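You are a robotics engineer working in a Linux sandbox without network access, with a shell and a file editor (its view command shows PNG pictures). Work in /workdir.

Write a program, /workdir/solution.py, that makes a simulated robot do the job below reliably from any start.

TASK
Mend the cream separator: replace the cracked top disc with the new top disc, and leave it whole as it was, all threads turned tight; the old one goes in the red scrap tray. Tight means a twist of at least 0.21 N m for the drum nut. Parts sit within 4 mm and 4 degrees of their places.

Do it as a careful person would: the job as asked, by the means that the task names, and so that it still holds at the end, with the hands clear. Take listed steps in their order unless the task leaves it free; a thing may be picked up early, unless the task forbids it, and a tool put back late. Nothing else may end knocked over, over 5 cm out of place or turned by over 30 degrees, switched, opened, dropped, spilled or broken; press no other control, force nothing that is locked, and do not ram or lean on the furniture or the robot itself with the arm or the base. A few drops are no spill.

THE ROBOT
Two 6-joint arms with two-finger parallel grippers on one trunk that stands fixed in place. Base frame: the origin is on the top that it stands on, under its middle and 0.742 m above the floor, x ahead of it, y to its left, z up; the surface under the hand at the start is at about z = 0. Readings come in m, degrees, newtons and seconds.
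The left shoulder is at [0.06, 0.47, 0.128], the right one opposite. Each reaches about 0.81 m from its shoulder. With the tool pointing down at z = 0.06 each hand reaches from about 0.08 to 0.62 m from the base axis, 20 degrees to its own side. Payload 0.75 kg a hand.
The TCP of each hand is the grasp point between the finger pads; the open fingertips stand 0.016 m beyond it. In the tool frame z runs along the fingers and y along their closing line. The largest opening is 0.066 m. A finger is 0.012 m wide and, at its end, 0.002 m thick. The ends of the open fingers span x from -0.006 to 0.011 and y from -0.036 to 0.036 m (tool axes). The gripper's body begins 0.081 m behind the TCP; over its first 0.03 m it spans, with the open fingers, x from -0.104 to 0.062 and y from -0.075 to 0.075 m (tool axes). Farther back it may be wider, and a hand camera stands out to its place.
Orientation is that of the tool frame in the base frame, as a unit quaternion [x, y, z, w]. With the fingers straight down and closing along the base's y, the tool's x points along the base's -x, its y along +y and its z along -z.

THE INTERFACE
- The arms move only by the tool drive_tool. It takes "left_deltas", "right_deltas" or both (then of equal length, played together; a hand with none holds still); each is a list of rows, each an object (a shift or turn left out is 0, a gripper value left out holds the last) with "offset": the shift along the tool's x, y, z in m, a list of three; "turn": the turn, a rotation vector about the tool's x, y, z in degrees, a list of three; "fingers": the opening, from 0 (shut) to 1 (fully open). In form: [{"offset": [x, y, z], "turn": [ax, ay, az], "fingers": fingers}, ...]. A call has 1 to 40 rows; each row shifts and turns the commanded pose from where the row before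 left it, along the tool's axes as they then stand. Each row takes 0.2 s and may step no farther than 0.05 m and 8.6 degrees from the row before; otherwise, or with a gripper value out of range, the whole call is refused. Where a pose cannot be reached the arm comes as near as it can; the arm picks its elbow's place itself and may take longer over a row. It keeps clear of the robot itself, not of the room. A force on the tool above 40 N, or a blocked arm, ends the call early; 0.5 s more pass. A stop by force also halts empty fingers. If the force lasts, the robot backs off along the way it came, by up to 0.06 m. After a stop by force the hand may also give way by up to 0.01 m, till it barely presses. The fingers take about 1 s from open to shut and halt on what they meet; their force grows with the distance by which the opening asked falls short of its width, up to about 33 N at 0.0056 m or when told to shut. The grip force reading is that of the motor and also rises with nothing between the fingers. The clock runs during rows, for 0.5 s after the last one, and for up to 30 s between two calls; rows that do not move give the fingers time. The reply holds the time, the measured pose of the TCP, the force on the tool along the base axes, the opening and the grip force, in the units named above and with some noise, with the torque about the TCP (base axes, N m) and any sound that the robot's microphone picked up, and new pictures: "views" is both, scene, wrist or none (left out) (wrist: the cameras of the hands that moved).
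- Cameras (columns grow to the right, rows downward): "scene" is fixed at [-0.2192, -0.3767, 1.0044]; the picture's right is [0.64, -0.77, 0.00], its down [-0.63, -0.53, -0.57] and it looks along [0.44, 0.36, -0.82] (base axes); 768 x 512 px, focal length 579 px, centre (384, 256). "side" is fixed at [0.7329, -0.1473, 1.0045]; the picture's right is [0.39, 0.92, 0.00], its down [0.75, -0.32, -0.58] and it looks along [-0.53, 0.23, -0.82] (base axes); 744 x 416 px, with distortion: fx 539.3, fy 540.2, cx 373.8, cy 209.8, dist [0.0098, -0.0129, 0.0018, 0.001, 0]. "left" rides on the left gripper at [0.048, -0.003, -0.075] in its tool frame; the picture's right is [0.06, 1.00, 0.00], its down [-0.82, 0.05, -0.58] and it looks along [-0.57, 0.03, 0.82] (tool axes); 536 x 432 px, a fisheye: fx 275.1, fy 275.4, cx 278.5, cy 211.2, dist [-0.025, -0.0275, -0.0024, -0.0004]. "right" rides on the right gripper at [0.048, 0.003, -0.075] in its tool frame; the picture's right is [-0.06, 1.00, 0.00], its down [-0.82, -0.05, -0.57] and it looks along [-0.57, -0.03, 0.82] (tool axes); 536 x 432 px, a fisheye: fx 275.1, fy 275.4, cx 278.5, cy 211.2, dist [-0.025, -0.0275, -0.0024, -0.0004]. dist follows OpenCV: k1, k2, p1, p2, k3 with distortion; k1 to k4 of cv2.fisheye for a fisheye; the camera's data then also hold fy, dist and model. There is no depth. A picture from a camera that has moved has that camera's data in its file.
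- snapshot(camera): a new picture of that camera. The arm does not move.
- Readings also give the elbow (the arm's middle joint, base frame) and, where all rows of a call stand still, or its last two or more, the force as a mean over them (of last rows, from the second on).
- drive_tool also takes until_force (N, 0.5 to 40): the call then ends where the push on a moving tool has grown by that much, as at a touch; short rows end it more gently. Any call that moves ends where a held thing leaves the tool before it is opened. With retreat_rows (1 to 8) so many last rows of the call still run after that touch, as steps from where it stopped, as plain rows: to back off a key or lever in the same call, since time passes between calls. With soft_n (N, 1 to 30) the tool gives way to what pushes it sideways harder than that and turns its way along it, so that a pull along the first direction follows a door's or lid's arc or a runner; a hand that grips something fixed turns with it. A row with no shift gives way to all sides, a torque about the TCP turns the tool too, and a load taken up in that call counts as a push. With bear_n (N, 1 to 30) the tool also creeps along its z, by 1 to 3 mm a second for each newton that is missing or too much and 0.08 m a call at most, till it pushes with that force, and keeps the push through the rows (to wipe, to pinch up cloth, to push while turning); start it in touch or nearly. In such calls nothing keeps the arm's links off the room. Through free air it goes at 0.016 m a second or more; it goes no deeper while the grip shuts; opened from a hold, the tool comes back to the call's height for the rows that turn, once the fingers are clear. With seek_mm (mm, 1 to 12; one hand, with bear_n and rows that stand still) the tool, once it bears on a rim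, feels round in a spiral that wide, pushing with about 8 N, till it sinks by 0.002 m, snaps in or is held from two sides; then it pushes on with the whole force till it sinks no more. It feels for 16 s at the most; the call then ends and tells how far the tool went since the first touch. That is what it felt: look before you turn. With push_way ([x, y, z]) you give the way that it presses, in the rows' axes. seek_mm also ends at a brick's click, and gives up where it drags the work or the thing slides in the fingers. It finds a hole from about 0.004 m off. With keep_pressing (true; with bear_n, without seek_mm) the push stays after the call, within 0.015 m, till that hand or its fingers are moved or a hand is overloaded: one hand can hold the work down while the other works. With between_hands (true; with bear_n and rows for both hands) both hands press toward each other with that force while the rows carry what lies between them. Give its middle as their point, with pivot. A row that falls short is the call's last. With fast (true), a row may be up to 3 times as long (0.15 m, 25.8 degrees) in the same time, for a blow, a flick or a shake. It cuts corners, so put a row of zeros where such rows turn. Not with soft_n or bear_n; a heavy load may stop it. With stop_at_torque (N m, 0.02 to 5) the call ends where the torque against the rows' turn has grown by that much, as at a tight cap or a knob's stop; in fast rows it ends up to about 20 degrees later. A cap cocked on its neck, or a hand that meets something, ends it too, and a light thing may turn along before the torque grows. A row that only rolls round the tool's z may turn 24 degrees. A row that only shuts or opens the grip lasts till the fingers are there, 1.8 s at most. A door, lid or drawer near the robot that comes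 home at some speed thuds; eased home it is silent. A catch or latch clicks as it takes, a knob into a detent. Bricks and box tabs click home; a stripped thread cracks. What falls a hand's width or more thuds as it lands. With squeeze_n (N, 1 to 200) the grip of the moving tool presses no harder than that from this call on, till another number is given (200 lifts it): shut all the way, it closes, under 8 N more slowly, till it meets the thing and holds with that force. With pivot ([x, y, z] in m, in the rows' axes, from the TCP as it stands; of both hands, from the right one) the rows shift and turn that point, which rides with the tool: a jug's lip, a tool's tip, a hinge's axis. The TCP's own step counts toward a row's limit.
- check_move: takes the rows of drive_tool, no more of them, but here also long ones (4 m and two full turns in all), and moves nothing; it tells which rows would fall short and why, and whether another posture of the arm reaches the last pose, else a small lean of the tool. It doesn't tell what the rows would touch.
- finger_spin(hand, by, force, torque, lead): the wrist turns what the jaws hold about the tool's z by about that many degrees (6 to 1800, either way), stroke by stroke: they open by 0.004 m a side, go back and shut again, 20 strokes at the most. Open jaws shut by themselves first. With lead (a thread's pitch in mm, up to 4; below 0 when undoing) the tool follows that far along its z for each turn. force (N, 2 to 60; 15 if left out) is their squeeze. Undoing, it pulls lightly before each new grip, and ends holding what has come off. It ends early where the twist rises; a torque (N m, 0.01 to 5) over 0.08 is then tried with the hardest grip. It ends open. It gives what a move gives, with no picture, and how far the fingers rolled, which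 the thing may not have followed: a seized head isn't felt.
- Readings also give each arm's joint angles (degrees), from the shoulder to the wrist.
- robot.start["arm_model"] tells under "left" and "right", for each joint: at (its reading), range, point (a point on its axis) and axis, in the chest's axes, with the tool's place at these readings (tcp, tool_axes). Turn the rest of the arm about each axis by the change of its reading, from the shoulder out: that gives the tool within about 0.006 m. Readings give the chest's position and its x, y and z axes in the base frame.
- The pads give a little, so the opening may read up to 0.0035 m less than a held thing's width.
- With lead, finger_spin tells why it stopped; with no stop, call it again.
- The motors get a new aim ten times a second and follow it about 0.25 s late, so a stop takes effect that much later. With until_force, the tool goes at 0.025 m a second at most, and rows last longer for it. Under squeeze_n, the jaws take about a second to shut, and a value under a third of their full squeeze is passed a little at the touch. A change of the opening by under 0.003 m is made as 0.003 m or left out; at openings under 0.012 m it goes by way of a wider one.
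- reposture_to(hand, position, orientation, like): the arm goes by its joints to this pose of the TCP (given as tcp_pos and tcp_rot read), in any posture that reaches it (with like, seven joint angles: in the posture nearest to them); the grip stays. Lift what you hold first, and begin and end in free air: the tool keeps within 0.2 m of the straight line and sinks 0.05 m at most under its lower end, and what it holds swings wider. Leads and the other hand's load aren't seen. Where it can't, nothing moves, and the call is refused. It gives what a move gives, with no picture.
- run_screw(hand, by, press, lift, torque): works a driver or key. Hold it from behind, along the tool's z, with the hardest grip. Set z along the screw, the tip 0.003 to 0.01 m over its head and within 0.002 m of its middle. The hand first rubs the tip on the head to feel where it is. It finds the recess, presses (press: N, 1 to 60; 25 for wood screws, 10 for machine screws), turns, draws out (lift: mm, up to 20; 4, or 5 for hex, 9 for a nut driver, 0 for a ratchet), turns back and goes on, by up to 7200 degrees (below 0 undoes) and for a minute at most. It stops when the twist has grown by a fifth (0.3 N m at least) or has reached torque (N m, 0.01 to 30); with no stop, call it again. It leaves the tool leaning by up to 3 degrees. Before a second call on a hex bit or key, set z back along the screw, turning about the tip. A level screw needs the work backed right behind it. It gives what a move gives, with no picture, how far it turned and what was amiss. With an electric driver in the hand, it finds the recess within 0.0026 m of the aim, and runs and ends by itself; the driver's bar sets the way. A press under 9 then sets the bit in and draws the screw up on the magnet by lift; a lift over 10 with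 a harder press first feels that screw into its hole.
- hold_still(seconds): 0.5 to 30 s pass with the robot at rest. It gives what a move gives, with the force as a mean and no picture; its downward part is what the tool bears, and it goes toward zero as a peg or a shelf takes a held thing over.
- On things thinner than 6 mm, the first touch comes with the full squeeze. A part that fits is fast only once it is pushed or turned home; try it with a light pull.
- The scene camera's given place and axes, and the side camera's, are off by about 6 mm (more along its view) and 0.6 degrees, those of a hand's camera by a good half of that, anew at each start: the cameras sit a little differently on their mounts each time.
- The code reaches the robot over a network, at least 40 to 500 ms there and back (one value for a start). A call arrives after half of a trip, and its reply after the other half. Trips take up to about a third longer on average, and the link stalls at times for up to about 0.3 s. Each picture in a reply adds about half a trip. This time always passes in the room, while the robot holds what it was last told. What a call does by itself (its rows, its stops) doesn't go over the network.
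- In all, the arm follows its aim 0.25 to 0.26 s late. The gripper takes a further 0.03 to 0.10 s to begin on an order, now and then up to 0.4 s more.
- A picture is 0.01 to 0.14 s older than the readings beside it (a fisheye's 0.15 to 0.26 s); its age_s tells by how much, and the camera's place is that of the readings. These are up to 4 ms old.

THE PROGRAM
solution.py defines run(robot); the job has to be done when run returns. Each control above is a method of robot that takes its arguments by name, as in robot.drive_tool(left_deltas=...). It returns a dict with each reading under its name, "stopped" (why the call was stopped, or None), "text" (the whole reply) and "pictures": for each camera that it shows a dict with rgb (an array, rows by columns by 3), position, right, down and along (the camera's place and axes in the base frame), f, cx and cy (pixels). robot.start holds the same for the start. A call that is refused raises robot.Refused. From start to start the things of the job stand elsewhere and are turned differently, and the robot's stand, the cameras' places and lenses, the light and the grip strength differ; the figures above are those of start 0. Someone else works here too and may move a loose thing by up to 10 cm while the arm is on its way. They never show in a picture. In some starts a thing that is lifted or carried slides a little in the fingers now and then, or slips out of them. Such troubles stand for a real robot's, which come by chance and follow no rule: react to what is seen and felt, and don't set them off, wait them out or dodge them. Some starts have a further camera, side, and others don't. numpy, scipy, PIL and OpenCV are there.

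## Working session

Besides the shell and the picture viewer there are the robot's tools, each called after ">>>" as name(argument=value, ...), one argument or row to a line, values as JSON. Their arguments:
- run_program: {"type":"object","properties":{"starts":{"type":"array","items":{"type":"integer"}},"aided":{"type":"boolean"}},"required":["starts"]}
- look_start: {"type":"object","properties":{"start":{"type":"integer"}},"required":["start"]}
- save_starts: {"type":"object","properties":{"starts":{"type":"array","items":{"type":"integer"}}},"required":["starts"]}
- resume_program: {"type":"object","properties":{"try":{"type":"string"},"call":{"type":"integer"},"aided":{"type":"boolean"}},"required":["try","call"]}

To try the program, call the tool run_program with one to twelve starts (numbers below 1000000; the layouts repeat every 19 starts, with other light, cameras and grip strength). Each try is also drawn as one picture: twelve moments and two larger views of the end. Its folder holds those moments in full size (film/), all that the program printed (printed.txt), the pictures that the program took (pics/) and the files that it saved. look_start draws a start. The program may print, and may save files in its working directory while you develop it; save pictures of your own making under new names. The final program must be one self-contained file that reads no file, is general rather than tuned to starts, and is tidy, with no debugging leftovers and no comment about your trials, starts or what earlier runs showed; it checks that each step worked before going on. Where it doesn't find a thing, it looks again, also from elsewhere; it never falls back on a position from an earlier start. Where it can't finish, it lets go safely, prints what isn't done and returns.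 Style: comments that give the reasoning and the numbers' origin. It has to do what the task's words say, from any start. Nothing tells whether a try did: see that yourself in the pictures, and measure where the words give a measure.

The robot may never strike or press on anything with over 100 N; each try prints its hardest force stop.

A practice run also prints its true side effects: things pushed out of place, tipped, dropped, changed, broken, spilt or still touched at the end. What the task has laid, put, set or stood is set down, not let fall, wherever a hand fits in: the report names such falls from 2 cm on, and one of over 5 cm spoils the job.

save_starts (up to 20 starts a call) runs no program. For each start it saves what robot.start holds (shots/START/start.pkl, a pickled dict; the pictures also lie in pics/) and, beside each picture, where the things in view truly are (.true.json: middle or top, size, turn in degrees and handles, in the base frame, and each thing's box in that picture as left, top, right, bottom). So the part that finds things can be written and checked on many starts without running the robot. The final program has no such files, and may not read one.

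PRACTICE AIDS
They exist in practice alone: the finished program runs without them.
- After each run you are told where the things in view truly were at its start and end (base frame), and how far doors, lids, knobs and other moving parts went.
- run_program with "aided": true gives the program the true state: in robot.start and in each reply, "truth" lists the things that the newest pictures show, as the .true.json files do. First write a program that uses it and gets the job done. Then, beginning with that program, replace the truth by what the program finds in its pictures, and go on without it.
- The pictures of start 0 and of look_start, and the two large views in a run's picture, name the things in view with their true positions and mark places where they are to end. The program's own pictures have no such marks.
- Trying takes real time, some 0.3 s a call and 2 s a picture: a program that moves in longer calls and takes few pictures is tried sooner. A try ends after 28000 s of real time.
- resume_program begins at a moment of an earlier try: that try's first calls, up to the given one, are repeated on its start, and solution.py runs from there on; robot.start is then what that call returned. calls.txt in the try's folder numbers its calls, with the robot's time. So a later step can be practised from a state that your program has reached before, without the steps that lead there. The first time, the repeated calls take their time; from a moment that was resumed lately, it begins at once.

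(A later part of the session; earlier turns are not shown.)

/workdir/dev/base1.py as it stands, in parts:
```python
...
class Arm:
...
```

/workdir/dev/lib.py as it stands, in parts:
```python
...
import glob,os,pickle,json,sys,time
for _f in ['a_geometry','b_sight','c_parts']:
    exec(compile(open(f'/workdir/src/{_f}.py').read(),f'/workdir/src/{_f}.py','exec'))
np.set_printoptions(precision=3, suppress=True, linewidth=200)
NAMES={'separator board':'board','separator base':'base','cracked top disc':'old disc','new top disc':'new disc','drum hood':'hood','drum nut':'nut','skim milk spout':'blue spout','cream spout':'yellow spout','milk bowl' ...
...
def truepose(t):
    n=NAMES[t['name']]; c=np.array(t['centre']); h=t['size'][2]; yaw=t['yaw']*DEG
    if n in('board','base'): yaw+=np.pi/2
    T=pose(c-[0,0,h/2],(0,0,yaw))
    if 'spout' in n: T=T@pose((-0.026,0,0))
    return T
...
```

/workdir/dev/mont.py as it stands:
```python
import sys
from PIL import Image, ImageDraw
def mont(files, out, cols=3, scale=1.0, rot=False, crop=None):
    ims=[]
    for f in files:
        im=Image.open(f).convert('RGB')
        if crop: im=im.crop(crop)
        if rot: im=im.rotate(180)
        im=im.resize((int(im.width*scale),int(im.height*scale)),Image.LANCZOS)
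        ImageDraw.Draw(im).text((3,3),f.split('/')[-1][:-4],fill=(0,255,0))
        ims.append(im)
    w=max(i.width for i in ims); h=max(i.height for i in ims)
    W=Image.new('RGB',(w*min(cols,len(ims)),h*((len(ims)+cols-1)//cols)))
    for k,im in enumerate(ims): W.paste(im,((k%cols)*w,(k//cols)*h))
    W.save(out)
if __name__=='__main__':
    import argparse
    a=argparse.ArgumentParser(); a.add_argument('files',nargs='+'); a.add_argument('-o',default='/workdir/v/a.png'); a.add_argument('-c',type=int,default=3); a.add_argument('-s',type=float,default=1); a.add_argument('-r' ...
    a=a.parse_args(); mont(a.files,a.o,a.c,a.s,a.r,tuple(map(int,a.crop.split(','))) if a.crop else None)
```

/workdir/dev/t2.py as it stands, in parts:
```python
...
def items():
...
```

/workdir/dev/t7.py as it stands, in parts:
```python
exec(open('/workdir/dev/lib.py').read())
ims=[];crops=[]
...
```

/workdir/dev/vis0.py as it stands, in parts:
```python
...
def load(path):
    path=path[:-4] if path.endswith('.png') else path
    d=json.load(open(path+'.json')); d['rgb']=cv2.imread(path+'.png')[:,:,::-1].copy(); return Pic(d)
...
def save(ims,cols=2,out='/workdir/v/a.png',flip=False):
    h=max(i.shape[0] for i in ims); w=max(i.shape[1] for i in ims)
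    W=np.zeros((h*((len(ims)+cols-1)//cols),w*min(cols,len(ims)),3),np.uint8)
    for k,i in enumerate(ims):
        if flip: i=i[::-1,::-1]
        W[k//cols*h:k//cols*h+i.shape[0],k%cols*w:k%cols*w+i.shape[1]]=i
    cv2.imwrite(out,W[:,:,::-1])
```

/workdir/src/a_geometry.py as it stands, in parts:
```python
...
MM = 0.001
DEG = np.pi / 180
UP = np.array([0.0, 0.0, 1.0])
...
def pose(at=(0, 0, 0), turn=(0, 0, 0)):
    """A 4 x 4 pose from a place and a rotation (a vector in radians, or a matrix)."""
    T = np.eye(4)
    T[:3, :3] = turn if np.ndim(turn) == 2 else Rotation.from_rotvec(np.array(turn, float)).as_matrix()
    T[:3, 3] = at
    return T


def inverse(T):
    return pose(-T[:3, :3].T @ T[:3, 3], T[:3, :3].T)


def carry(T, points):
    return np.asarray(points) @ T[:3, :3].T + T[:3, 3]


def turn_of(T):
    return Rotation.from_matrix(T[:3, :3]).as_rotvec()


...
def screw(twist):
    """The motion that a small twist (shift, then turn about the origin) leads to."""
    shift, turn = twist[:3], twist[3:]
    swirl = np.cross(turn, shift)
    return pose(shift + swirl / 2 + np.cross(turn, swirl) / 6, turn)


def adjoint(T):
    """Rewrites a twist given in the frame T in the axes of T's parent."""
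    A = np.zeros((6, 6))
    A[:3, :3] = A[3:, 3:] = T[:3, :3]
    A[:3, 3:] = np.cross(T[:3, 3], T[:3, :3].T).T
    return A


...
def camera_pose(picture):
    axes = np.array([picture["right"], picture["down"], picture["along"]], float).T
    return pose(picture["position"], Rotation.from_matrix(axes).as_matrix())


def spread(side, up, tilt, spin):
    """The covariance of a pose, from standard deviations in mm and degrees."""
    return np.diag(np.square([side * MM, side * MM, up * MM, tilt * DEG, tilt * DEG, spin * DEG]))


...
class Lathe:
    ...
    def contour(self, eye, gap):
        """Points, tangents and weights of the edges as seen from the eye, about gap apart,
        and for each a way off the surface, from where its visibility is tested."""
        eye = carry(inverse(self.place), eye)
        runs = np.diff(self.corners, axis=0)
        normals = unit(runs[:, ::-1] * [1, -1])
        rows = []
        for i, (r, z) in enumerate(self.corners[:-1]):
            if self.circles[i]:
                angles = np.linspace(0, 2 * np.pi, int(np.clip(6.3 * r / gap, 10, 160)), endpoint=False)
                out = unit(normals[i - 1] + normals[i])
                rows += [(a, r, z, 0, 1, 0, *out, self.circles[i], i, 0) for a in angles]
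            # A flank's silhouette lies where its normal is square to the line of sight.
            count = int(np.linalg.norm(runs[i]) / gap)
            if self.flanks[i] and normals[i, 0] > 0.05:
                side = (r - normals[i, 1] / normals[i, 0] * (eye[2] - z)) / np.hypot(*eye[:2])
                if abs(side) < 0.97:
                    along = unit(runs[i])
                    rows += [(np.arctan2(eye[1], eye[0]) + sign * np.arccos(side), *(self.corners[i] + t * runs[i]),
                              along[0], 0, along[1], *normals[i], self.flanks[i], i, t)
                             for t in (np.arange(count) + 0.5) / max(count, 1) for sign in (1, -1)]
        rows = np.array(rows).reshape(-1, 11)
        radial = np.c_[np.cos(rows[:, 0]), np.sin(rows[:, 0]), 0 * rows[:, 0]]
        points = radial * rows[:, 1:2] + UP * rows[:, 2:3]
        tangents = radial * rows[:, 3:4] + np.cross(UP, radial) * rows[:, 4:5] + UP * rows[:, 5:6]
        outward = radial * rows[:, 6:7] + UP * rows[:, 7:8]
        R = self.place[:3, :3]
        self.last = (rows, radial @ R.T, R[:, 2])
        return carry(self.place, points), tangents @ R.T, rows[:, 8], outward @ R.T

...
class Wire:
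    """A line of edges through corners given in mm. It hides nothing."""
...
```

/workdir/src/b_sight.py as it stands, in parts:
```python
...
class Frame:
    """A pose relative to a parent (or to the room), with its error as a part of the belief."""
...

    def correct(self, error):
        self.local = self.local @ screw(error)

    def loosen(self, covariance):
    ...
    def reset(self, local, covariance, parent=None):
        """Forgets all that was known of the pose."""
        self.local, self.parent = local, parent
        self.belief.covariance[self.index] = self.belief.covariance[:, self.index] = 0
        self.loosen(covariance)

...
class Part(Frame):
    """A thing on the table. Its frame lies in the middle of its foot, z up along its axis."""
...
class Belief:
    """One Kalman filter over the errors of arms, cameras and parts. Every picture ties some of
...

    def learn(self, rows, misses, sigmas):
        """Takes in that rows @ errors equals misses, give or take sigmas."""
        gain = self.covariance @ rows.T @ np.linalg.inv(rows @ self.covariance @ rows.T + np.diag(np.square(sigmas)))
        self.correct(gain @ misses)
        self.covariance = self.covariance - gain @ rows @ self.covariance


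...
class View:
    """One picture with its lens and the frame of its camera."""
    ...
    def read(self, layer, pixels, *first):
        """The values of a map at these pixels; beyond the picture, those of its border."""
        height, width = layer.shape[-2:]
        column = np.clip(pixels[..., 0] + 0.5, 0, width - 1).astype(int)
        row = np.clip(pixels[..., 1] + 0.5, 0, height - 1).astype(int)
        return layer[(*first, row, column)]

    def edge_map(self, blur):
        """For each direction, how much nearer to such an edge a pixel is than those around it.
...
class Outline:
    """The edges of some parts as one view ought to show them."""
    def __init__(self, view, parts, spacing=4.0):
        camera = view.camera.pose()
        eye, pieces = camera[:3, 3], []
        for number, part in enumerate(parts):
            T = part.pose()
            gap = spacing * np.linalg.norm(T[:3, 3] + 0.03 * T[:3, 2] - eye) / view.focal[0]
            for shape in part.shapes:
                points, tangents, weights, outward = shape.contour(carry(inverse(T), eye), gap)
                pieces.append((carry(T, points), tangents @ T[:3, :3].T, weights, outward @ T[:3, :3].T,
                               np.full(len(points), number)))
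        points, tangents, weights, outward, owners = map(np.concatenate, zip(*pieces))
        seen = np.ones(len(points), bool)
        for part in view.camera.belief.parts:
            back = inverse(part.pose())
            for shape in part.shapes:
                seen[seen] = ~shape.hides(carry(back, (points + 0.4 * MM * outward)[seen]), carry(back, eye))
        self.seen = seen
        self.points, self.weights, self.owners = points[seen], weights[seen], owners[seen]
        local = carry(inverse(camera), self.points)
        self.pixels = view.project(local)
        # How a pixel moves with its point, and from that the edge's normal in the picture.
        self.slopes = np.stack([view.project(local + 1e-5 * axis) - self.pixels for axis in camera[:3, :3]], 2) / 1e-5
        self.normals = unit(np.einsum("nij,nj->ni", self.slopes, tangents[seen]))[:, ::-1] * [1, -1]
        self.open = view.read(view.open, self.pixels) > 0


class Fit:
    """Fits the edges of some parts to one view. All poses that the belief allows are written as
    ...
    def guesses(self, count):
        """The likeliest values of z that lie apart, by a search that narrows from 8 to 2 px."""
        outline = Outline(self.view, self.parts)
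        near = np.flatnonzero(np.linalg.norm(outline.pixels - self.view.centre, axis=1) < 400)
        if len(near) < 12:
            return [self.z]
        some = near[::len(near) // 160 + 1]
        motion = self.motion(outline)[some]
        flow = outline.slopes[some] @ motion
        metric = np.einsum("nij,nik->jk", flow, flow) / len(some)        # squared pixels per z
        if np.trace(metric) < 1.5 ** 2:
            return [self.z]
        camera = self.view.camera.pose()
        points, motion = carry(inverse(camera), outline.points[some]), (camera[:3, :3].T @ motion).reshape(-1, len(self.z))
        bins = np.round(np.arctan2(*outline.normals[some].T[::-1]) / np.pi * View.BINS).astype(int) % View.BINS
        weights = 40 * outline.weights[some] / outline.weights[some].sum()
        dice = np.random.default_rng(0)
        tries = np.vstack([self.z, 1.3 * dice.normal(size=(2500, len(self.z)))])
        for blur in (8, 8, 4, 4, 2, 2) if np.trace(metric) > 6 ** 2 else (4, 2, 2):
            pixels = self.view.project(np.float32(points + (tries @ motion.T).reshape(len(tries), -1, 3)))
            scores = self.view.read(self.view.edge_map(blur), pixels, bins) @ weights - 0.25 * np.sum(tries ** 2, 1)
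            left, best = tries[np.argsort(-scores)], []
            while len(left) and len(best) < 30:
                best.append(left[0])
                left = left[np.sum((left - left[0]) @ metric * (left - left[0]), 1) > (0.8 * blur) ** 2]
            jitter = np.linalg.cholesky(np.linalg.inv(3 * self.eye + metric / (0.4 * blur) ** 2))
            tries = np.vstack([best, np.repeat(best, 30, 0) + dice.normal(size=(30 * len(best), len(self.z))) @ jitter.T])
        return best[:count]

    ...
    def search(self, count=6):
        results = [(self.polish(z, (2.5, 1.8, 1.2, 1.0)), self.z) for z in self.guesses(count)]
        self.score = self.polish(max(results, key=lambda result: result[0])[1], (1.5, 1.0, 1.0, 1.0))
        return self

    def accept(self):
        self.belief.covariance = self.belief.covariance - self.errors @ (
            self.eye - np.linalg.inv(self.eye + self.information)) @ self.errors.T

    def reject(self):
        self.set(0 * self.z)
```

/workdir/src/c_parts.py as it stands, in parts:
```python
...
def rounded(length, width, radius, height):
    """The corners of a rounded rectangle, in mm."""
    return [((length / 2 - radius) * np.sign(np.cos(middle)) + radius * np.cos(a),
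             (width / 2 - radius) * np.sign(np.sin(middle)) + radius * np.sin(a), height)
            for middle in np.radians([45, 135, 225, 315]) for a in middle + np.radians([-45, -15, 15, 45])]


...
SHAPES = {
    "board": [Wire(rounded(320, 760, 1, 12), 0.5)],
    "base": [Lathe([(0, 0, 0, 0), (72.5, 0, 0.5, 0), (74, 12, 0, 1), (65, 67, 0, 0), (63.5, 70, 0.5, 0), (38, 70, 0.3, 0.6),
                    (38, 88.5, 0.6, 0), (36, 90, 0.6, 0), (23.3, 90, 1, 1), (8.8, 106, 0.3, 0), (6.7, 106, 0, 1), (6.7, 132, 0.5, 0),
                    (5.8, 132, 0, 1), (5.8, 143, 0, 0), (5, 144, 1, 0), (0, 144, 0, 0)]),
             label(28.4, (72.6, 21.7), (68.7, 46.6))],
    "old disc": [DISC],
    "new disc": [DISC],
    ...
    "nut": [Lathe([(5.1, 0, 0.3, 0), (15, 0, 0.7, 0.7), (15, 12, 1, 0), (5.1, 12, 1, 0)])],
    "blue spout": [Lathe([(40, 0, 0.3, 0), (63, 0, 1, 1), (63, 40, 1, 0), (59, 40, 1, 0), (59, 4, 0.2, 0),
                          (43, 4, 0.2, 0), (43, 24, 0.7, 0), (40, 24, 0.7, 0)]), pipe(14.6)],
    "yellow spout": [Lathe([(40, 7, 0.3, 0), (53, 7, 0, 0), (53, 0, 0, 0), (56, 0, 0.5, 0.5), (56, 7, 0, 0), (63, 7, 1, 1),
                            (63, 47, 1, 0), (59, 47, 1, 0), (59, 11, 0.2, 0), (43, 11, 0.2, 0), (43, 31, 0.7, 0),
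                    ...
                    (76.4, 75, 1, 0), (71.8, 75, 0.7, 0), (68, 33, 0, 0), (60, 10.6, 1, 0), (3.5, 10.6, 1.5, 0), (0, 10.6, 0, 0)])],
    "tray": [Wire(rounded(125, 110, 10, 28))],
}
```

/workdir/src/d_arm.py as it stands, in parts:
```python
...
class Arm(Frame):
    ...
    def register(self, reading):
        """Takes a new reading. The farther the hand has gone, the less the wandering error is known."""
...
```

```bash
cd /workdir; python -c "
import pickle,json,glob,numpy as np
for i in range(19):
    s=pickle.load(open(f'shots/{i}/start.pkl','rb'))
    T={}
    for f in glob.glob(f'shots/{i}/pics/*.true.json'):
        for t in json.load(open(f))['things']: T[t['name']]=t
    g=lambda n:T.get(n,{}).get('centre')
    print(i,'ax',g('separator base'),T.get('separator base',{}).get('yaw'),'disc',g('new top disc'),T.get('new top disc',{}).get('tilt'),'tray',g('red scrap tray'),T.get('red scrap tray',{}).get('yaw'),'leaf',g('separator leaflet'),T['separator leaflet']['yaw'],'side' in s['pictures'],np.round(s['left_tcp_pos'],2),np.round(s['right_tcp_pos'],2),np.round(s['chest position'],3),np.round(s['arm_model']['left']['point'][1],3))
"; python dev/mont.py shots/{1,2,3,4,5,6,7,8,9,10,11,12}/pics/000_scene.png -s 0.5 -c 4
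```

```text
0 ax [0.305, -0.005, 0.084] -90.0 disc [0.127, -0.126, 0.024] 16 tray [0.22, -0.3, 0.026] -90.0 leaf [0.575, 0.215, 0.133] -90.0 True [0.3  0.47 0.33] [ 0.29 -0.21  0.38] [-0.    -0.     0.128] [0.06 0.47 0.  ]Traceback (most recent call last):
  File "<string>", line 9, in <module>
    print(i,'ax',g('separator base'),T.get('separator base',{}).get('yaw'),'disc',g('new top disc'),T.get('new top disc',{}).get('tilt'),'tray',g('red scrap tray'),T.get('red scrap tray',{}).get('yaw'),'leaf',g('separator leaflet'),T['separator leaflet']['yaw'],'side' in s['pictures'],np.round(s['left_tcp_pos'],2),np.round(s['right_tcp_pos'],2),np.round(s['chest position'],3),np.round(s['arm_model']['left']['point'][1],3))
                                                                                                                                                                                                                                        ~^^^^^^^^^^^^^^^^^^^^^
KeyError: 'separator leaflet'
```

View /workdir/v/a.png

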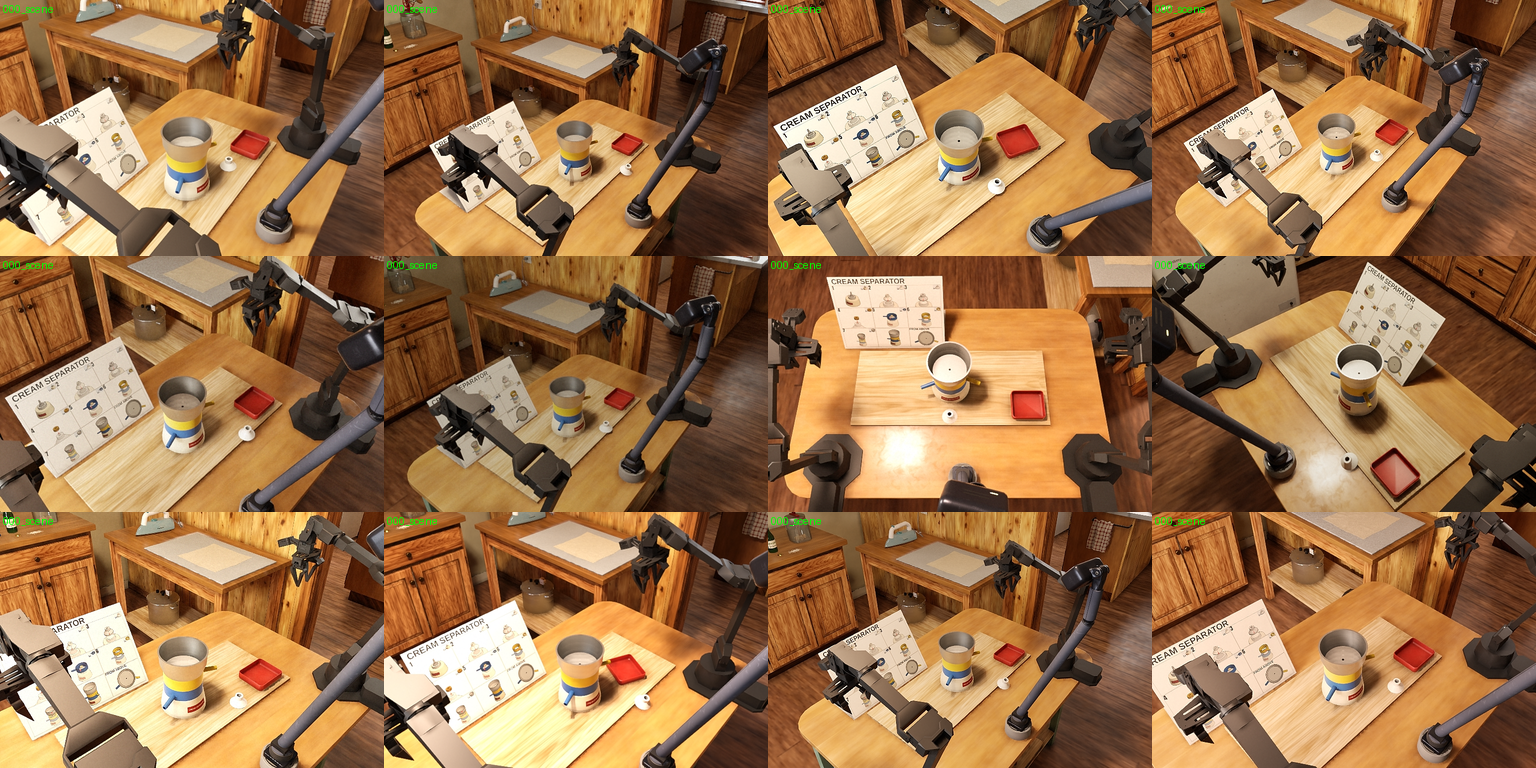

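```bash
cd /workdir; python -c "
import pickle,json,glob,numpy as np
for i in range(19):
    s=pickle.load(open(f'shots/{i}/start.pkl','rb'))
    T={}
    for f in glob.glob(f'shots/{i}/pics/*.true.json'):
        for t in json.load(open(f))['things']: T[t['name']]=t
    g=lambda n,k='centre':T.get(n,{}).get(k)
    print(i,'ax',g('milk bowl')[:2],'disc',g('new top disc'),g('new top disc','tilt'),'tray',g('red scrap tray')[:2],g('red scrap tray','yaw'),'leaf',g('separator leaflet'),'side' in s['pictures'],np.round(s['left_tcp_pos'],2),np.round(s['right_tcp_pos'],2),np.round(s['arm_model']['left']['point'][1],3), s['pictures']['scene']['position'].round(2))
"
```

```text
0 ax [0.305, -0.005] disc [0.127, -0.126, 0.024] 16 tray [0.22, -0.3] -90.0 leaf [0.575, 0.215, 0.133] True [0.3  0.47 0.33] [ 0.29 -0.21  0.38] [0.06 0.47 0.  ] [-0.22 -0.38  1.  ]
1 ax [0.305, -0.005] disc [0.236, -0.162, 0.029] 0 tray [0.22, -0.3] -90.0 leaf None True [0.3  0.47 0.32] [ 0.28 -0.22  0.38] [0.06 0.47 0.  ] [-0.16  0.69  0.83]
2 ax [0.355, -0.055] disc [0.176, -0.202, 0.024] 16 tray [0.27, -0.35] -90.0 leaf None True [0.3  0.47 0.33] [ 0.29 -0.31  0.38] [0.06 0.47 0.  ] [-0.41  0.86  1.05]
3 ax [0.355, 0.045] disc [0.216, -0.004, 0.029] 0 tray [0.3, -0.183] -107.0 leaf [0.625, 0.265, 0.133] True [0.3  0.47 0.32] [ 0.3  -0.47  0.33] [0.06 0.47 0.  ] [-0.15  0.45  1.06]
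4 ax [0.305, -0.005] disc [0.19, -0.142, 0.029] 0 tray [0.22, -0.3] -90.0 leaf [0.585, 0.237, 0.133] True [0.3  0.47 0.33] [ 0.29 -0.21  0.38] [0.06 0.47 0.  ] [-0.36  0.75  1.19]
5 ax [0.355, -0.055] disc [0.202, -0.218, 0.029] 0 tray [0.27, -0.35] -90.0 leaf None True [0.3  0.47 0.32] [ 0.27 -0.32  0.38] [0.06 0.47 0.  ] [-0.21  0.47  0.99]
6 ax [0.355, -0.055] disc [0.214, -0.145, 0.029] 0 tray [0.27, -0.35] -90.0 leaf None True [0.3  0.47 0.33] [ 0.3  -0.29  0.38] [0.06 0.47 0.  ] [-0.38  0.87  1.06]
7 ax [0.355, 0.045] disc [0.229, 0.048, 0.029] 0 tray [0.27, -0.25] -90.0 leaf [0.627, 0.283, 0.133] True [0.3  0.47 0.33] [ 0.3  -0.47  0.32] [0.06 0.47 0.  ] [-0.13 -0.    1.2 ]
8 ax [0.355, 0.045] disc [0.177, -0.13, 0.024] 17 tray [0.27, -0.25] -90.0 leaf None True [0.3  0.47 0.32] [ 0.3  -0.47  0.32] [0.06 0.47 0.  ] [-0.11 -0.49  1.02]
9 ax [0.355, 0.045] disc [0.235, -0.095, 0.029] 0 tray [0.27, -0.25] -90.0 leaf [0.631, 0.27, 0.133] True [0.3  0.47 0.32] [ 0.3  -0.47  0.32] [0.06 0.47 0.  ] [-0.29  0.59  0.85]
10 ax [0.355, -0.055] disc [0.176, -0.189, 0.024] 16 tray [0.316, -0.266] -24.0 leaf None True [0.3  0.47 0.32] [ 0.29 -0.3   0.38] [0.06 0.47 0.  ] [-0.23  0.57  0.93]
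11 ax [0.355, -0.055] disc [0.18, -0.174, 0.024] 17 tray [0.27, -0.35] -90.0 leaf None True [0.3  0.47 0.32] [ 0.29 -0.31  0.38] [0.06 0.47 0.  ] [-0.4   0.83  1.08]
12 ax [0.355, 0.045] disc [0.228, -0.093, 0.029] 0 tray [0.27, -0.25] -90.0 leaf [0.63, 0.321, 0.133] True [0.3  0.47 0.32] [ 0.3  -0.47  0.32] [0.06 0.47 0.  ] [-0.17  0.58  1.02]
13 ax [0.355, 0.045] disc [0.25, -0.122, 0.029] 0 tray [0.27, -0.25] -90.0 leaf [0.634, 0.274, 0.133] True [0.3  0.47 0.32] [ 0.3  -0.47  0.32] [0.06 0.47 0.  ] [-0.12 -0.44  1.08]
14 ax [0.355, -0.055] disc [0.206, -0.109, 0.029] 0 tray [0.27, -0.35] -90.0 leaf None True [0.3  0.47 0.32] [ 0.3  -0.29  0.38] [0.06 0.47 0.  ] [-0.72  1.04  1.25]
15 ax [0.355, -0.055] disc [0.232, -0.192, 0.029] 0 tray [0.27, -0.35] -90.0 leaf None True [0.3  0.47 0.33] [ 0.31 -0.28  0.38] [0.06 0.47 0.  ] [-0.2   0.74  1.27]
16 ax [0.355, 0.045] disc [0.204, -0.11, 0.029] 0 tray [0.27, -0.25] -90.0 leaf [0.625, 0.265, 0.133] True [0.3  0.47 0.33] [ 0.3  -0.47  0.33] [0.06 0.47 0.  ] [-0.4   0.64  1.27]
17 ax [0.355, 0.045] disc [0.253, -0.141, 0.029] 0 tray [0.27, -0.25] -90.0 leaf None True [0.3  0.47 0.32] [ 0.3  -0.47  0.33] [0.06 0.47 0.  ] [-0.3   0.63  0.77]
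18 ax [0.355, -0.055] disc [0.329, -0.228, 0.029] 0 tray [0.27, -0.35] -90.0 leaf None True [0.3  0.47 0.32] [ 0.27 -0.23  0.38] [0.06 0.47 0.  ] [-0.12 -0.41  1.02]
```

```bash
cd /workdir; ls runs/012_start3/pics | grep png | head -50 | tr '\n' ' '; python dev/mont.py $(ls runs/012_start3/pics/*right.png | head -8) -r -s 0.7 -c 4
```

```text
000_left.png 000_right.png 000_scene.png 000_side.png 001_right.png 002_right.png 003_right.png 005_right.png 006_right.png 007_right.png 008_right.png 010_right.png 011_right.png 013_right.png 014_right.png 016_right.png 017_right.png 019_right.png 020_right.png 021_right.png 022_right.png 024_right.png 025_right.png 026_right.png 028_right.png 029_right.png 030_right.png 033_left.png 034_left.png 036_left.png 037_left.png 038_left.png 039_left.png 041_left.png 042_left.png 044_left.png 045_left.png 047_left.png 048_left.png 050_left.png 051_left.png 052_left.png 054_left.png 055_left.png 056_left.png 058_left.png 059_left.png 060_left.png 062_left.png 063_left.png 
```

View /workdir/v/a.png

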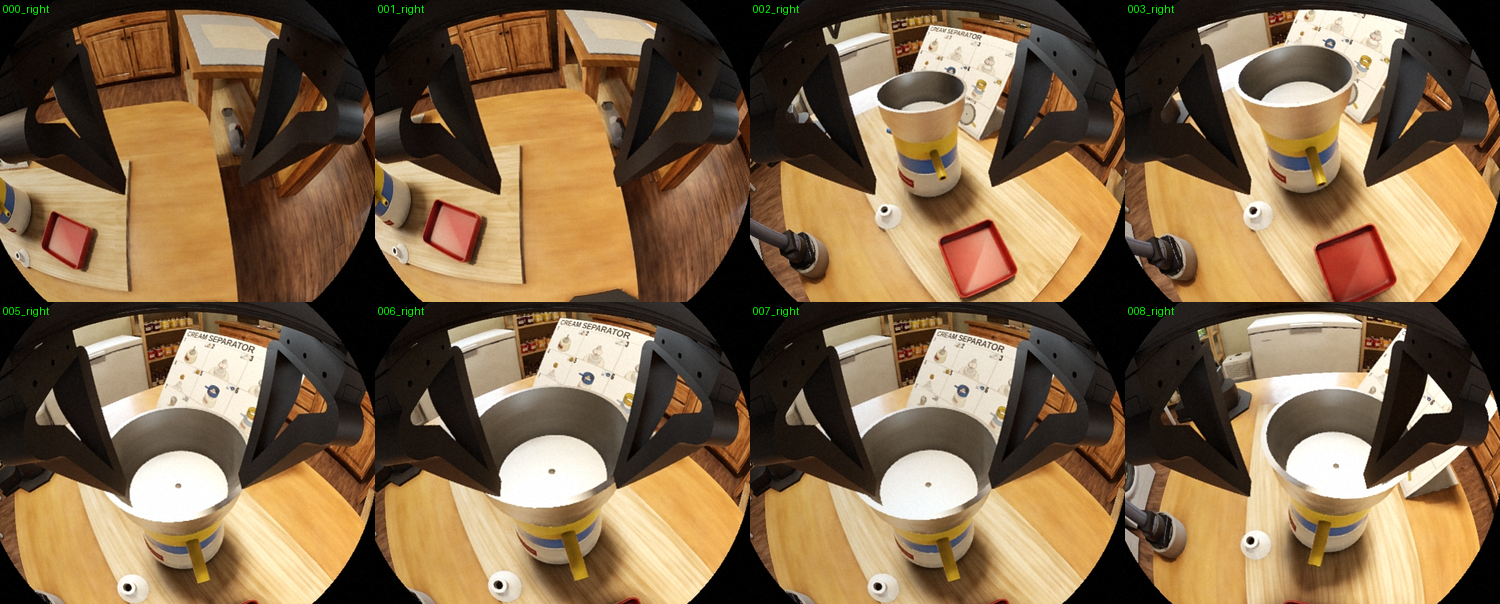

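```bash
cd /workdir; python - <<'EOF'
import re
s=open('src/a_geometry.py').read()
s=s.replace("        self.last = (rows, radial @ R.T, R[:, 2])\n","")
s=s.replace('''def spread(side, up, tilt, spin):
    """The covariance of a pose, from standard deviations in mm and degrees."""
    return np.diag(np.square([side * MM, side * MM, up * MM, tilt * DEG, tilt * DEG, spin * DEG]))
''','''def levelled(T, height):
    """The pose stood upright at that height, with the same heading."""
    return pose((*T[:2, 3], height), np.arctan2(T[1, 0] - T[0, 1], T[0, 0] + T[1, 1]) * UP)


def spread(side, up, tilt, spin, about=(0, 0, 0)):
    """The covariance of a pose, from standard deviations in mm and in degrees about a point."""
    A = adjoint(pose(about))
    return A @ np.diag(np.square([side * MM, side * MM, up * MM, tilt * DEG, tilt * DEG, spin * DEG])) @ A.T
''')
open('src/a_geometry.py','w').write(s)
s=open('src/b_sight.py').read()
s=s.replace('''    def learn(self, rows, misses, sigmas):''','''    def save(self):
        return self.covariance.copy(), [(frame.local.copy(), frame.parent) for frame in self.frames]

    def restore(self, saved):
        self.covariance = saved[0].copy()
        for frame, (local, parent) in zip(self.frames, saved[1]):
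            frame.local, frame.parent = local.copy(), parent

    def learn(self, rows, misses, sigmas):''')
s=s.replace('''    def correct(self, error):
        self.local = self.local @ screw(error)
''','''    def rides_on(self, frame):
        return self is frame or self.parent is not None and self.parent.rides_on(frame)

    def correct(self, error):
        self.local = self.local @ screw(error)
''')
s=s.replace('''        self.open = view.read(view.open, self.pixels) > 0
''','''        self.bins = np.round(np.arctan2(*self.normals.T[::-1]) / np.pi * View.BINS).astype(int) % View.BINS
        self.open = view.read(view.open, self.pixels) > 0
''')
s=s.replace('''        bins = np.round(np.arctan2(*outline.normals[some].T[::-1]) / np.pi * View.BINS).astype(int) % View.BINS
''','')
s=s.replace("self.view.edge_map(blur), pixels, bins)","self.view.edge_map(blur), pixels, outline.bins[some])")
s=s.replace("        self.seen = seen\n","")
open('src/b_sight.py','w').write(s)
s=open('src/c_parts.py').read()
s=s.replace('''"tray": [Wire(rounded(125, 110, 10, 28))],''','''"tray": [Wire(rounded(125, 110, 10, 28)), Wire(rounded(119, 104, 7, 4), 0.3), Wire(rounded(125, 110, 10, 0), 0.3)],''')
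open('src/c_parts.py','w').write(s)
EOF
cat > src/e_scene.py <<'EOF'


# ------------------------------------------------------------------ finding things

BOARD_TOP = 12 * MM
# Each part's seat on the base: its height and heading, and the play that it has there (mm, degrees).
SEATS = {"old disc": (90, 0, 0.5), "hood": (90, 0, 0.5), "nut": (132, 0, 0.3),
         "blue spout": (70, 110, 1), "yellow spout": (103, -110, 1.5), "bowl": (143, 0, 2)}
TILE = 0.08
TILES = np.array([(x, y, BOARD_TOP) for x in np.arange(0.1, 0.55, TILE) for y in np.arange(-0.44, 0.45, TILE)])


class Scene:
    """The arms, the cameras and the parts, and the ways of looking at them."""

    def __init__(self, robot):
        self.robot, self.belief = robot, Belief()
        self.arms = {side: Arm(robot, self.belief, side) for side in ("left", "right")}
        self.fixed = {name: Frame(self.belief, camera_pose(picture), spread(6, 9, 0.6, 0.6))
                      for name, picture in robot.start["pictures"].items() if name not in self.arms}
        self.parts = {name: Part(self.belief, name, shapes) for name, shapes in SHAPES.items()}
        self.base, self.seats = self.parts["base"], {}
        for name, (height, heading, play) in SEATS.items():
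            self.seats[name] = Frame(self.belief, pose(height * MM * UP, heading * DEG * UP),
                                     spread(0, 0, 0, 8 if heading else 0), self.base)
            self.parts[name].reset(np.eye(4), spread(play, 0.2, 0.1, 0), self.seats[name])

    def family(self, part):
        return [other for other in self.belief.parts if other.rides_on(part)]

    def fixed_views(self):
        return [View(self.robot.snapshot(camera=name)["pictures"][name], camera) for name, camera in self.fixed.items()]

    def hand_view(self, arm, masked=True):
        picture = self.robot.snapshot(camera=arm.side)["pictures"][arm.side]
        arm.register(camera_pose(picture) @ inverse(arm.mount))
        view = View(picture, arm.camera)
        height, width = view.open.shape
        rows, columns = np.mgrid[:height, :width]
        view.open[np.hypot(columns - view.centre[0], rows - view.centre[1]) > 1.01 * view.focal[0]] = 0    # the lens's rim
        for sign, border in ((1, width), (-1, 0)) if masked else ():
            corners = (FINGER_SHADOW + [0, arm.opening / 2, 0]) * [1, sign, 1]
            line = view.pixels(carry(arm.pose(), np.concatenate(np.linspace(corners[:-1], corners[1:], 4, axis=1))))
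            cv2.fillPoly(view.open, [np.int32(np.vstack([line, (border, line[-1, 1]), (border, height), (line[0, 0], height)]))], 0)
        return view

    def calibrate(self, arm):
        """Finds the hand's camera from how it sees the fingers."""
        fingers = Part(self.belief, "fingers", [Wire((np.array(edge) + [0, arm.opening / 2 / MM, 0]) * [1, sign, 1], 1, False)
                                                for edge in FINGER_EDGES for sign in (1, -1)])
        fingers.reset(np.eye(4), spread(0.15, 0.15, 0, 0), arm)
        self.see(self.hand_view(arm, masked=False), [fingers])
        self.belief.parts.remove(fingers)

    def see(self, view, parts, least=6):
        """Corrects the belief by this view of the parts, if they show about where they should."""
        fit = Fit(view, parts).search()
        if fit.score > least and fit.match() > 0.45:
            fit.accept()
            return True
        fit.reject()
        return False

    def scan(self, view, part, tiles, headings, reach):
        """Slides the part's outline over the table. Returns the best poses that lie apart."""
        steps = np.arange(-reach, reach + MM, 5 * MM)
        shifts = np.array([(x, y, 0) for x in steps for y in steps])
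        found, part.parent = [], None
        for tile in tiles:
            for heading in headings:
                part.local = pose(tile, heading * UP)
                outline = Outline(view, self.family(part))
                some = slice(None, None, len(outline.points) // 300 + 1)
                pixels = view.pixels(outline.points[some] + shifts[:, None])
                weights = outline.weights[some] / (outline.weights[some].sum() + 10)
                scores = view.read(view.edge_map(3), pixels, outline.bins[some]) @ weights
                found.append((scores.max(), pose(tile + shifts[scores.argmax()], heading * UP)))
        best = []
        for _, T in sorted(found, key=lambda item: -item[0]):
            if all(np.linalg.norm(T[:3, 3] - other[:3, 3]) > 0.02 for other in best):
                best.append(T)
        return best
EOF
python - <<'EOF'
s=open('/workdir/src/b_sight.py').read()
s=s.replace('''    def accept(self):''','''    def match(self):
        """The share of the edges in view that the picture bears out."""
        return self.support @ self.shown / (self.shown.sum() + 1e-9)

    def accept(self):''')
open('/workdir/src/b_sight.py','w').write(s)
s=open('/workdir/dev/lib.py').read()
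s=s.replace("for _f in ['a_geometry','b_sight','c_parts']:\n    exec(compile(open(f'/workdir/src/{_f}.py').read(),f'/workdir/src/{_f}.py','exec'))","for _f in sorted(glob.glob('/workdir/src/*.py')):\n    exec(compile(open(_f).read(),_f,'exec'))")
s+='''
class Fake:
    def __init__(s,i):
        s.start=pickle.load(open(f'/workdir/shots/{i}/start.pkl','rb')); s.T={}
        for f in glob.glob(f'/workdir/shots/{i}/pics/*.true.json'):
            for t in json.load(open(f))['things']:
                if t['name'] in NAMES: s.T[NAMES[t['name']]]=t
        c=s.T['bowl']['centre']; s.true={n:truepose(t) for n,t in s.T.items()}
        s.true['base']=pose((c[0],c[1],0.012)); s.true['board']=pose((c[0],c[1],0))
    def snapshot(s,camera): return {'pictures':{camera:s.start['pictures'][camera]}}
'''
open('/workdir/dev/lib.py','w').write(s)
EOF
cat > dev/t8.py <<'EOF'
exec(open('/workdir/dev/lib.py').read())
L,MT=pickle.load(open('/workdir/dev/finger.pkl','rb'))
for i in map(int,sys.argv[1:]):
    r=Fake(i); s=Scene(r); t=time.time()
    for side,a in s.arms.items():
        s.calibrate(a); d=inverse(MT[(i,side)])@a.camera.local
        print(i,side,'mount err',(d[:3,3]/MM).round(1),(turn_of(d)/DEG).round(2),np.sqrt(np.diag(s.belief.covariance)[a.camera.index])[:3]/MM)
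    v=s.fixed_views()[0]
    for n,heads in (('base',[0]),('tray',np.arange(0,180,15)*DEG),('new disc',[0])):
        p=s.parts[n]; t=time.time(); c=s.scan(v,p,TILES,heads,TILE/2)[:6]; t=time.time()-t; out=[]
        saved=s.belief.save(); best=None
        for T in c:
            s.belief.restore(saved); p.reset(T,spread(6,0.3 if n=='base' else 4,9 if 'disc' in n else 0.05,0 if 'disc' in n else 8))
            f=Fit(v,s.family(p)).search(); f.accept()
            out.append('%.0f:%.1f/%.2f'%(np.linalg.norm(p.pose()[:2,3]-r.true[n][:2,3])/MM,f.score,f.match()))
            if best is None or f.score>best[0]: best=(f.score,s.belief.save())
        s.belief.restore(best[1])
        print('  ',n,'%.1fs'%t,'  '.join(out))
EOF
export OMP_NUM_THREADS=1 OPENBLAS_NUM_THREADS=1; (python dev/t8.py 0 1 2 3 4 5 6 7 8 9 > /tmp/a.txt 2>&1 &  python dev/t8.py 10 11 12 13 14 15 16 17 18 > /tmp/b.txt 2>&1; wait); cat /tmp/a.txt /tmp/b.txt
```

```text
0 left mount err [ 0.5 -0.1 -0.1] [-0.13 -0.25  0.02] [0.356 0.344 0.251]
0 right mount err [-0.2 -0.  -0.1] [-0.01  0.13 -0.05] [0.357 0.341 0.254]
   base 0.9s 5:97.2/0.84  13:96.9/0.84  257:11.4/0.34  347:12.6/0.36  233:11.2/0.33  170:8.0/0.32
   tray 3.4s 6:21.0/0.76  385:-inf/0.00  438:-inf/0.00  376:-inf/0.00  283:6.8/0.60  408:0.6/0.61
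   new disc 0.2s 5:15.5/0.78  530:7.8/0.57  352:-1.3/0.22  618:9.5/0.57  297:1.9/0.37  428:-inf/0.00
1 left mount err [ 0. -0. -0.] [-0.03 -0.01  0.01] [0.359 0.346 0.256]
1 right mount err [-0.1  0.1 -0.1] [0.04 0.03 0.01] [0.356 0.333 0.248]
   base 1.1s 3:95.8/0.81  126:6.2/0.28  463:-0.4/0.27  484:23.8/0.45  409:16.0/0.40  109:20.8/0.37
   tray 3.5s 266:-inf/0.00  5:21.3/0.75  240:-inf/0.00  305:4.2/0.74  264:-inf/0.00  456:9.4/0.46
   new disc 0.2s 2:19.1/0.85  193:2.4/0.33  564:6.7/0.45  332:-2.8/0.17  176:4.7/0.41  274:3.5/0.42
2 left mount err [ 0.1  0.  -0.1] [ 0.01 -0.06  0.  ] [0.368 0.33  0.237]
2 right mount err [ 0.   0.  -0.1] [ 0.02 -0.02 -0.02] [0.339 0.322 0.236]
   base 0.9s 22:89.0/0.84  50:74.9/0.83  136:22.1/0.41  478:17.2/0.40  393:12.4/0.35  297:7.1/0.32
   tray 3.2s 29:21.9/0.83  262:-inf/0.00  361:6.2/0.43  269:1.7/0.56  653:10.7/0.51  326:6.0/0.52
   new disc 0.2s 27:15.5/0.84  510:8.8/0.57  144:4.2/0.48  89:5.3/0.44  360:1.8/0.32  271:7.3/0.50
3 left mount err [-0.   0.   0.1] [0.02 0.01 0.  ] [0.36  0.346 0.257]
3 right mount err [-0.   0.1  0.1] [ 0.1  -0.01 -0.03] [0.379 0.365 0.28 ]
   base 1.0s 8:107.4/0.86  19:102.2/0.86  180:20.0/0.36  63:26.6/0.40  200:22.7/0.41  474:-0.9/0.26
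   tray 3.8s 10:26.6/0.86  241:4.2/0.80  235:0.9/0.62  119:13.5/0.64  200:-inf/0.00  235:8.2/0.50
   new disc 0.2s 9:20.0/0.86  162:6.9/0.56  410:3.2/0.36  420:8.7/0.58  317:2.6/0.35  324:4.7/0.44
4 left mount err [ 0.1 -0.1 -0. ] [-0.05 -0.08 -0.01] [0.361 0.35  0.262]
4 right mount err [-0.1  0.  -0. ] [ 0.02  0.03 -0.01] [0.351 0.333 0.245]
   base 0.9s 4:96.4/0.87  345:11.5/0.33  226:8.1/0.31  76:64.8/0.80  115:18.5/0.38  473:13.9/0.36
   tray 3.1s 4:22.6/0.84  753:14.3/0.63  503:11.6/0.55  267:-inf/0.00  758:14.5/0.61  281:-inf/0.00
   new disc 0.2s 2:17.5/0.85  312:-0.1/0.25  215:7.1/0.54  611:10.0/0.62  232:4.2/0.41  311:2.1/0.33
5 left mount err [ 0.1  0.1 -0.3] [ 0.03 -0.05  0.01] [0.369 0.353 0.265]
5 right mount err [-0.1  0.  -0.2] [-0.01  0.04 -0.  ] [0.349 0.325 0.241]
   base 1.1s 7:106.5/0.85  471:16.5/0.39  250:14.9/0.33  79:14.8/0.34  369:4.0/0.29  148:19.6/0.38
   tray 3.8s 9:20.7/0.75  287:-inf/0.00  646:10.8/0.49  259:-inf/0.00  233:2.0/0.70  324:6.0/0.43
   new disc 0.2s 9:17.7/0.81  124:2.4/0.34  294:-inf/0.00  157:5.5/0.48  240:3.8/0.45  289:3.1/0.39
6 left mount err [ 0.1  0.  -0. ] [-0.   -0.09  0.  ] [0.338 0.317 0.227]
6 right mount err [-0.1 -0.  -0. ] [-0.01  0.08 -0.02] [0.358 0.332 0.248]
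   base 0.9s 11:83.9/0.81  446:21.2/0.42  91:43.8/0.74  132:19.3/0.40  25:85.1/0.82  443:19.4/0.41
   tray 3.3s 30:20.8/0.81  656:9.0/0.47  250:-inf/0.00  366:5.2/0.43  304:6.4/0.47  412:6.2/0.41
   new disc 0.2s 26:17.3/0.83  476:4.4/0.40  347:5.9/0.49  438:9.6/0.59  245:2.7/0.35  493:6.6/0.48
7 left mount err [ 0. -0. -0.] [-0.03 -0.01 -0.01] [0.361 0.349 0.26 ]
7 right mount err [-0.1  0.1 -0.1] [ 0.03  0.04 -0.04] [0.369 0.348 0.27 ]
   base 1.0s 11:92.9/0.85  309:10.8/0.33  207:4.5/0.28  118:9.6/0.33  310:-13.4/0.17  348:2.1/0.28
   tray 3.6s 10:19.3/0.71  485:5.2/0.40  374:2.7/0.51  711:4.0/0.35  43:6.8/0.41  221:2.7/0.32
   new disc 0.2s 12:14.9/0.72  171:5.5/0.52  535:2.4/0.35  438:-0.9/0.22  222:-3.0/0.16  324:5.6/0.45
8 left mount err [0.1 0.1 0.1] [ 0.05 -0.06  0.  ] [0.353 0.344 0.253]
8 right mount err [0.  0.1 0. ] [ 0.08 -0.04 -0.04] [0.356 0.348 0.267]
   base 1.0s 7:100.5/0.84  86:19.1/0.36  188:13.6/0.36  167:16.3/0.36  350:-6.8/0.22  253:-3.3/0.24
   tray 3.7s 9:20.0/0.76  266:7.2/0.49  442:7.2/0.48  293:4.6/0.54  414:3.2/0.78  450:1.7/0.67
   new disc 0.2s 11:16.3/0.78  64:0.1/0.26  123:-2.0/0.24  139:4.0/0.38  625:-2.9/0.15  267:5.5/0.42
9 left mount err [-0.1  0.   0.1] [ 0.02  0.06 -0.  ] [0.355 0.33  0.24 ]
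9 right mount err [-0.1  0.   0.1] [ 0.02  0.04 -0.01] [0.347 0.33  0.243]
   base 1.0s 2:101.2/0.84  291:10.9/0.34  409:6.8/0.32  124:10.0/0.32  539:22.0/0.42  129:13.2/0.34
   tray 3.6s 325:2.1/0.70  4:23.9/0.81  364:5.6/0.46  262:-inf/0.00  445:9.1/0.45  443:9.7/0.48
   new disc 0.2s 3:18.7/0.83  120:6.4/0.48  218:3.5/0.37  211:7.0/0.49  312:2.7/0.34  356:10.4/0.62
10 left mount err [ 0.1 -0.  -0. ] [-0.02 -0.04  0.  ] [0.349 0.334 0.248]
10 right mount err [ 0.  0. -0.] [-0.   -0.01 -0.01] [0.364 0.342 0.257]
   base 1.1s 6:98.1/0.83  167:0.4/0.26  98:16.6/0.34  180:6.4/0.29  22:88.3/0.82  36:78.1/0.81
   tray 3.6s 8:23.7/0.82  183:-1.3/0.23  33:12.1/0.56  270:5.2/0.42  120:8.3/0.57  200:-inf/0.00
   new disc 0.2s 10:12.7/0.72  273:2.7/0.41  340:3.5/0.37  181:3.9/0.79  165:7.9/0.50  435:7.4/0.49
11 left mount err [ 0.  -0.   0.1] [-0.   -0.02  0.01] [0.353 0.334 0.244]
11 right mount err [-0.  -0.1  0.1] [-0.05  0.02 -0.  ] [0.365 0.326 0.238]
   base 1.0s 8:90.5/0.85  115:9.6/0.32  33:87.7/0.85  185:14.3/0.36  203:6.1/0.29  122:19.9/0.39
   tray 3.3s 11:20.6/0.81  284:-inf/0.00  272:-inf/0.00  263:1.5/0.81  348:5.8/0.45  675:7.8/0.45
   new disc 0.2s 10:14.3/0.82  231:9.4/0.57  280:5.3/0.45  132:8.2/0.54  127:7.8/0.57  83:6.6/0.50
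12 left mount err [ 0.  -0.   0.1] [ 0.03 -0.02  0.01] [0.324 0.314 0.225]
12 right mount err [-0.  -0.   0.1] [ 0.01  0.02 -0.02] [0.342 0.327 0.24 ]
   base 1.1s 18:107.8/0.87  32:95.9/0.84  63:61.2/0.80  486:6.1/0.32  521:11.9/0.35  161:7.6/0.28
   tray 4.1s 17:22.1/0.79  300:-inf/0.00  320:5.2/0.81  277:-inf/0.00  421:6.5/0.41  297:-inf/0.00
   new disc 0.2s 16:17.3/0.80  383:3.4/0.38  204:5.3/0.44  223:3.5/0.45  129:3.8/0.49  108:3.3/0.38
13 left mount err [-0. -0. -0.] [-0.01  0.02  0.  ] [0.343 0.328 0.238]
13 right mount err [-0.1 -0.  -0. ] [-0.04  0.07 -0.01] [0.371 0.348 0.265]
   base 1.0s 8:100.4/0.85  333:10.6/0.32  157:19.9/0.38  231:13.7/0.34  131:15.7/0.33  266:11.1/0.33
   tray 3.5s 7:20.3/0.77  221:10.2/0.50  460:8.4/0.54  438:-inf/0.00  475:0.5/0.50  165:9.8/0.47
   new disc 0.2s 9:17.3/0.78  113:0.7/0.29  227:4.2/0.44  229:-1.2/0.22  430:-3.0/0.16  113:5.9/0.48
14 left mount err [ 0.   0.1 -0.1] [ 0.02 -0.01  0.01] [0.359 0.33  0.237]
14 right mount err [-0.1  0.  -0.1] [ 0.01  0.04 -0.02] [0.365 0.342 0.255]
   base 0.8s 21:77.3/0.82  58:62.7/0.80  103:51.9/0.77  109:30.0/0.75  131:35.8/0.72  24:80.3/0.83
   tray 2.8s 31:20.4/0.85  257:-inf/0.00  312:6.2/0.49  122:6.0/0.46  269:-inf/0.00  259:-inf/0.00
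   new disc 0.2s 25:15.9/0.82  266:-inf/0.00  135:7.1/0.54  314:8.1/0.56  451:2.8/0.36  401:8.8/0.57
15 left mount err [ 0.  -0.1  0. ] [-0.07 -0.   -0.01] [0.353 0.348 0.276]
15 right mount err [ 0. -0. -0.] [-0.01 -0.02 -0.01] [0.364 0.345 0.261]
   base 0.9s 14:89.7/0.84  43:71.3/0.83  252:16.0/0.35  322:6.2/0.29  183:12.6/0.35  186:7.0/0.30
   tray 3.1s 12:22.6/0.84  268:-inf/0.00  264:-inf/0.00  244:-inf/0.00  233:-inf/0.00  194:11.6/0.64
   new disc 0.2s 15:16.4/0.81  546:7.0/0.52  347:-0.1/0.27  143:5.1/0.62  468:8.6/0.58  288:0.7/0.29
16 left mount err [ 0.   0.1 -0.1] [ 0.06 -0.03  0.01] [0.353 0.341 0.25 ]
16 right mount err [-0.1  0.  -0.1] [0.01 0.06 0.01] [0.368 0.35  0.269]
   base 0.8s 17:98.5/0.87  166:24.6/0.41  51:84.5/0.86  273:6.5/0.31  50:86.6/0.86  368:3.3/0.27
   tray 3.0s 20:22.7/0.84  287:-inf/0.00  241:-inf/0.00  254:-inf/0.00  626:13.1/0.57  205:4.8/0.42
   new disc 0.2s 19:17.0/0.83  275:-1.7/0.20  208:9.6/0.64  416:-0.8/0.23  584:4.9/0.44  231:5.4/0.45
17 left mount err [-0.1 -0.  -0.1] [-0.01  0.07 -0.02] [0.362 0.346 0.25 ]
17 right mount err [-0.2  0.1 -0.1] [ 0.07  0.1  -0.02] [0.345 0.32  0.232]
   base 1.0s 7:109.7/0.87  124:17.3/0.36  128:28.5/0.40  39:105.5/0.87  286:13.1/0.37  132:13.4/0.32
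   tray 3.9s 9:25.0/0.83  363:7.6/0.51  256:-inf/0.00  397:8.6/0.47  394:11.3/0.56  313:6.2/0.81
   new disc 0.2s 7:19.4/0.85  91:7.6/0.48  234:3.0/0.38  325:1.5/0.37  567:9.8/0.55  216:3.5/0.44
18 left mount err [ 0.1  0.  -0.1] [-0.01 -0.04  0.  ] [0.367 0.347 0.252]
18 right mount err [-0.  0. -0.] [ 0.01  0.02 -0.01] [0.359 0.333 0.25 ]
   base 0.9s 9:85.4/0.79  25:74.7/0.76  312:-4.2/0.22  358:-2.7/0.24  368:-0.3/0.23  552:25.7/0.45
   tray 3.3s 341:-inf/0.00  405:-inf/0.00  313:4.5/0.47  287:-1.3/0.26  400:-inf/0.00  250:6.7/0.43
   new disc 0.2s 9:17.4/0.81  359:-inf/0.00  529:3.5/0.40  424:0.2/0.26  610:-3.0/0.16  693:2.2/0.33
```

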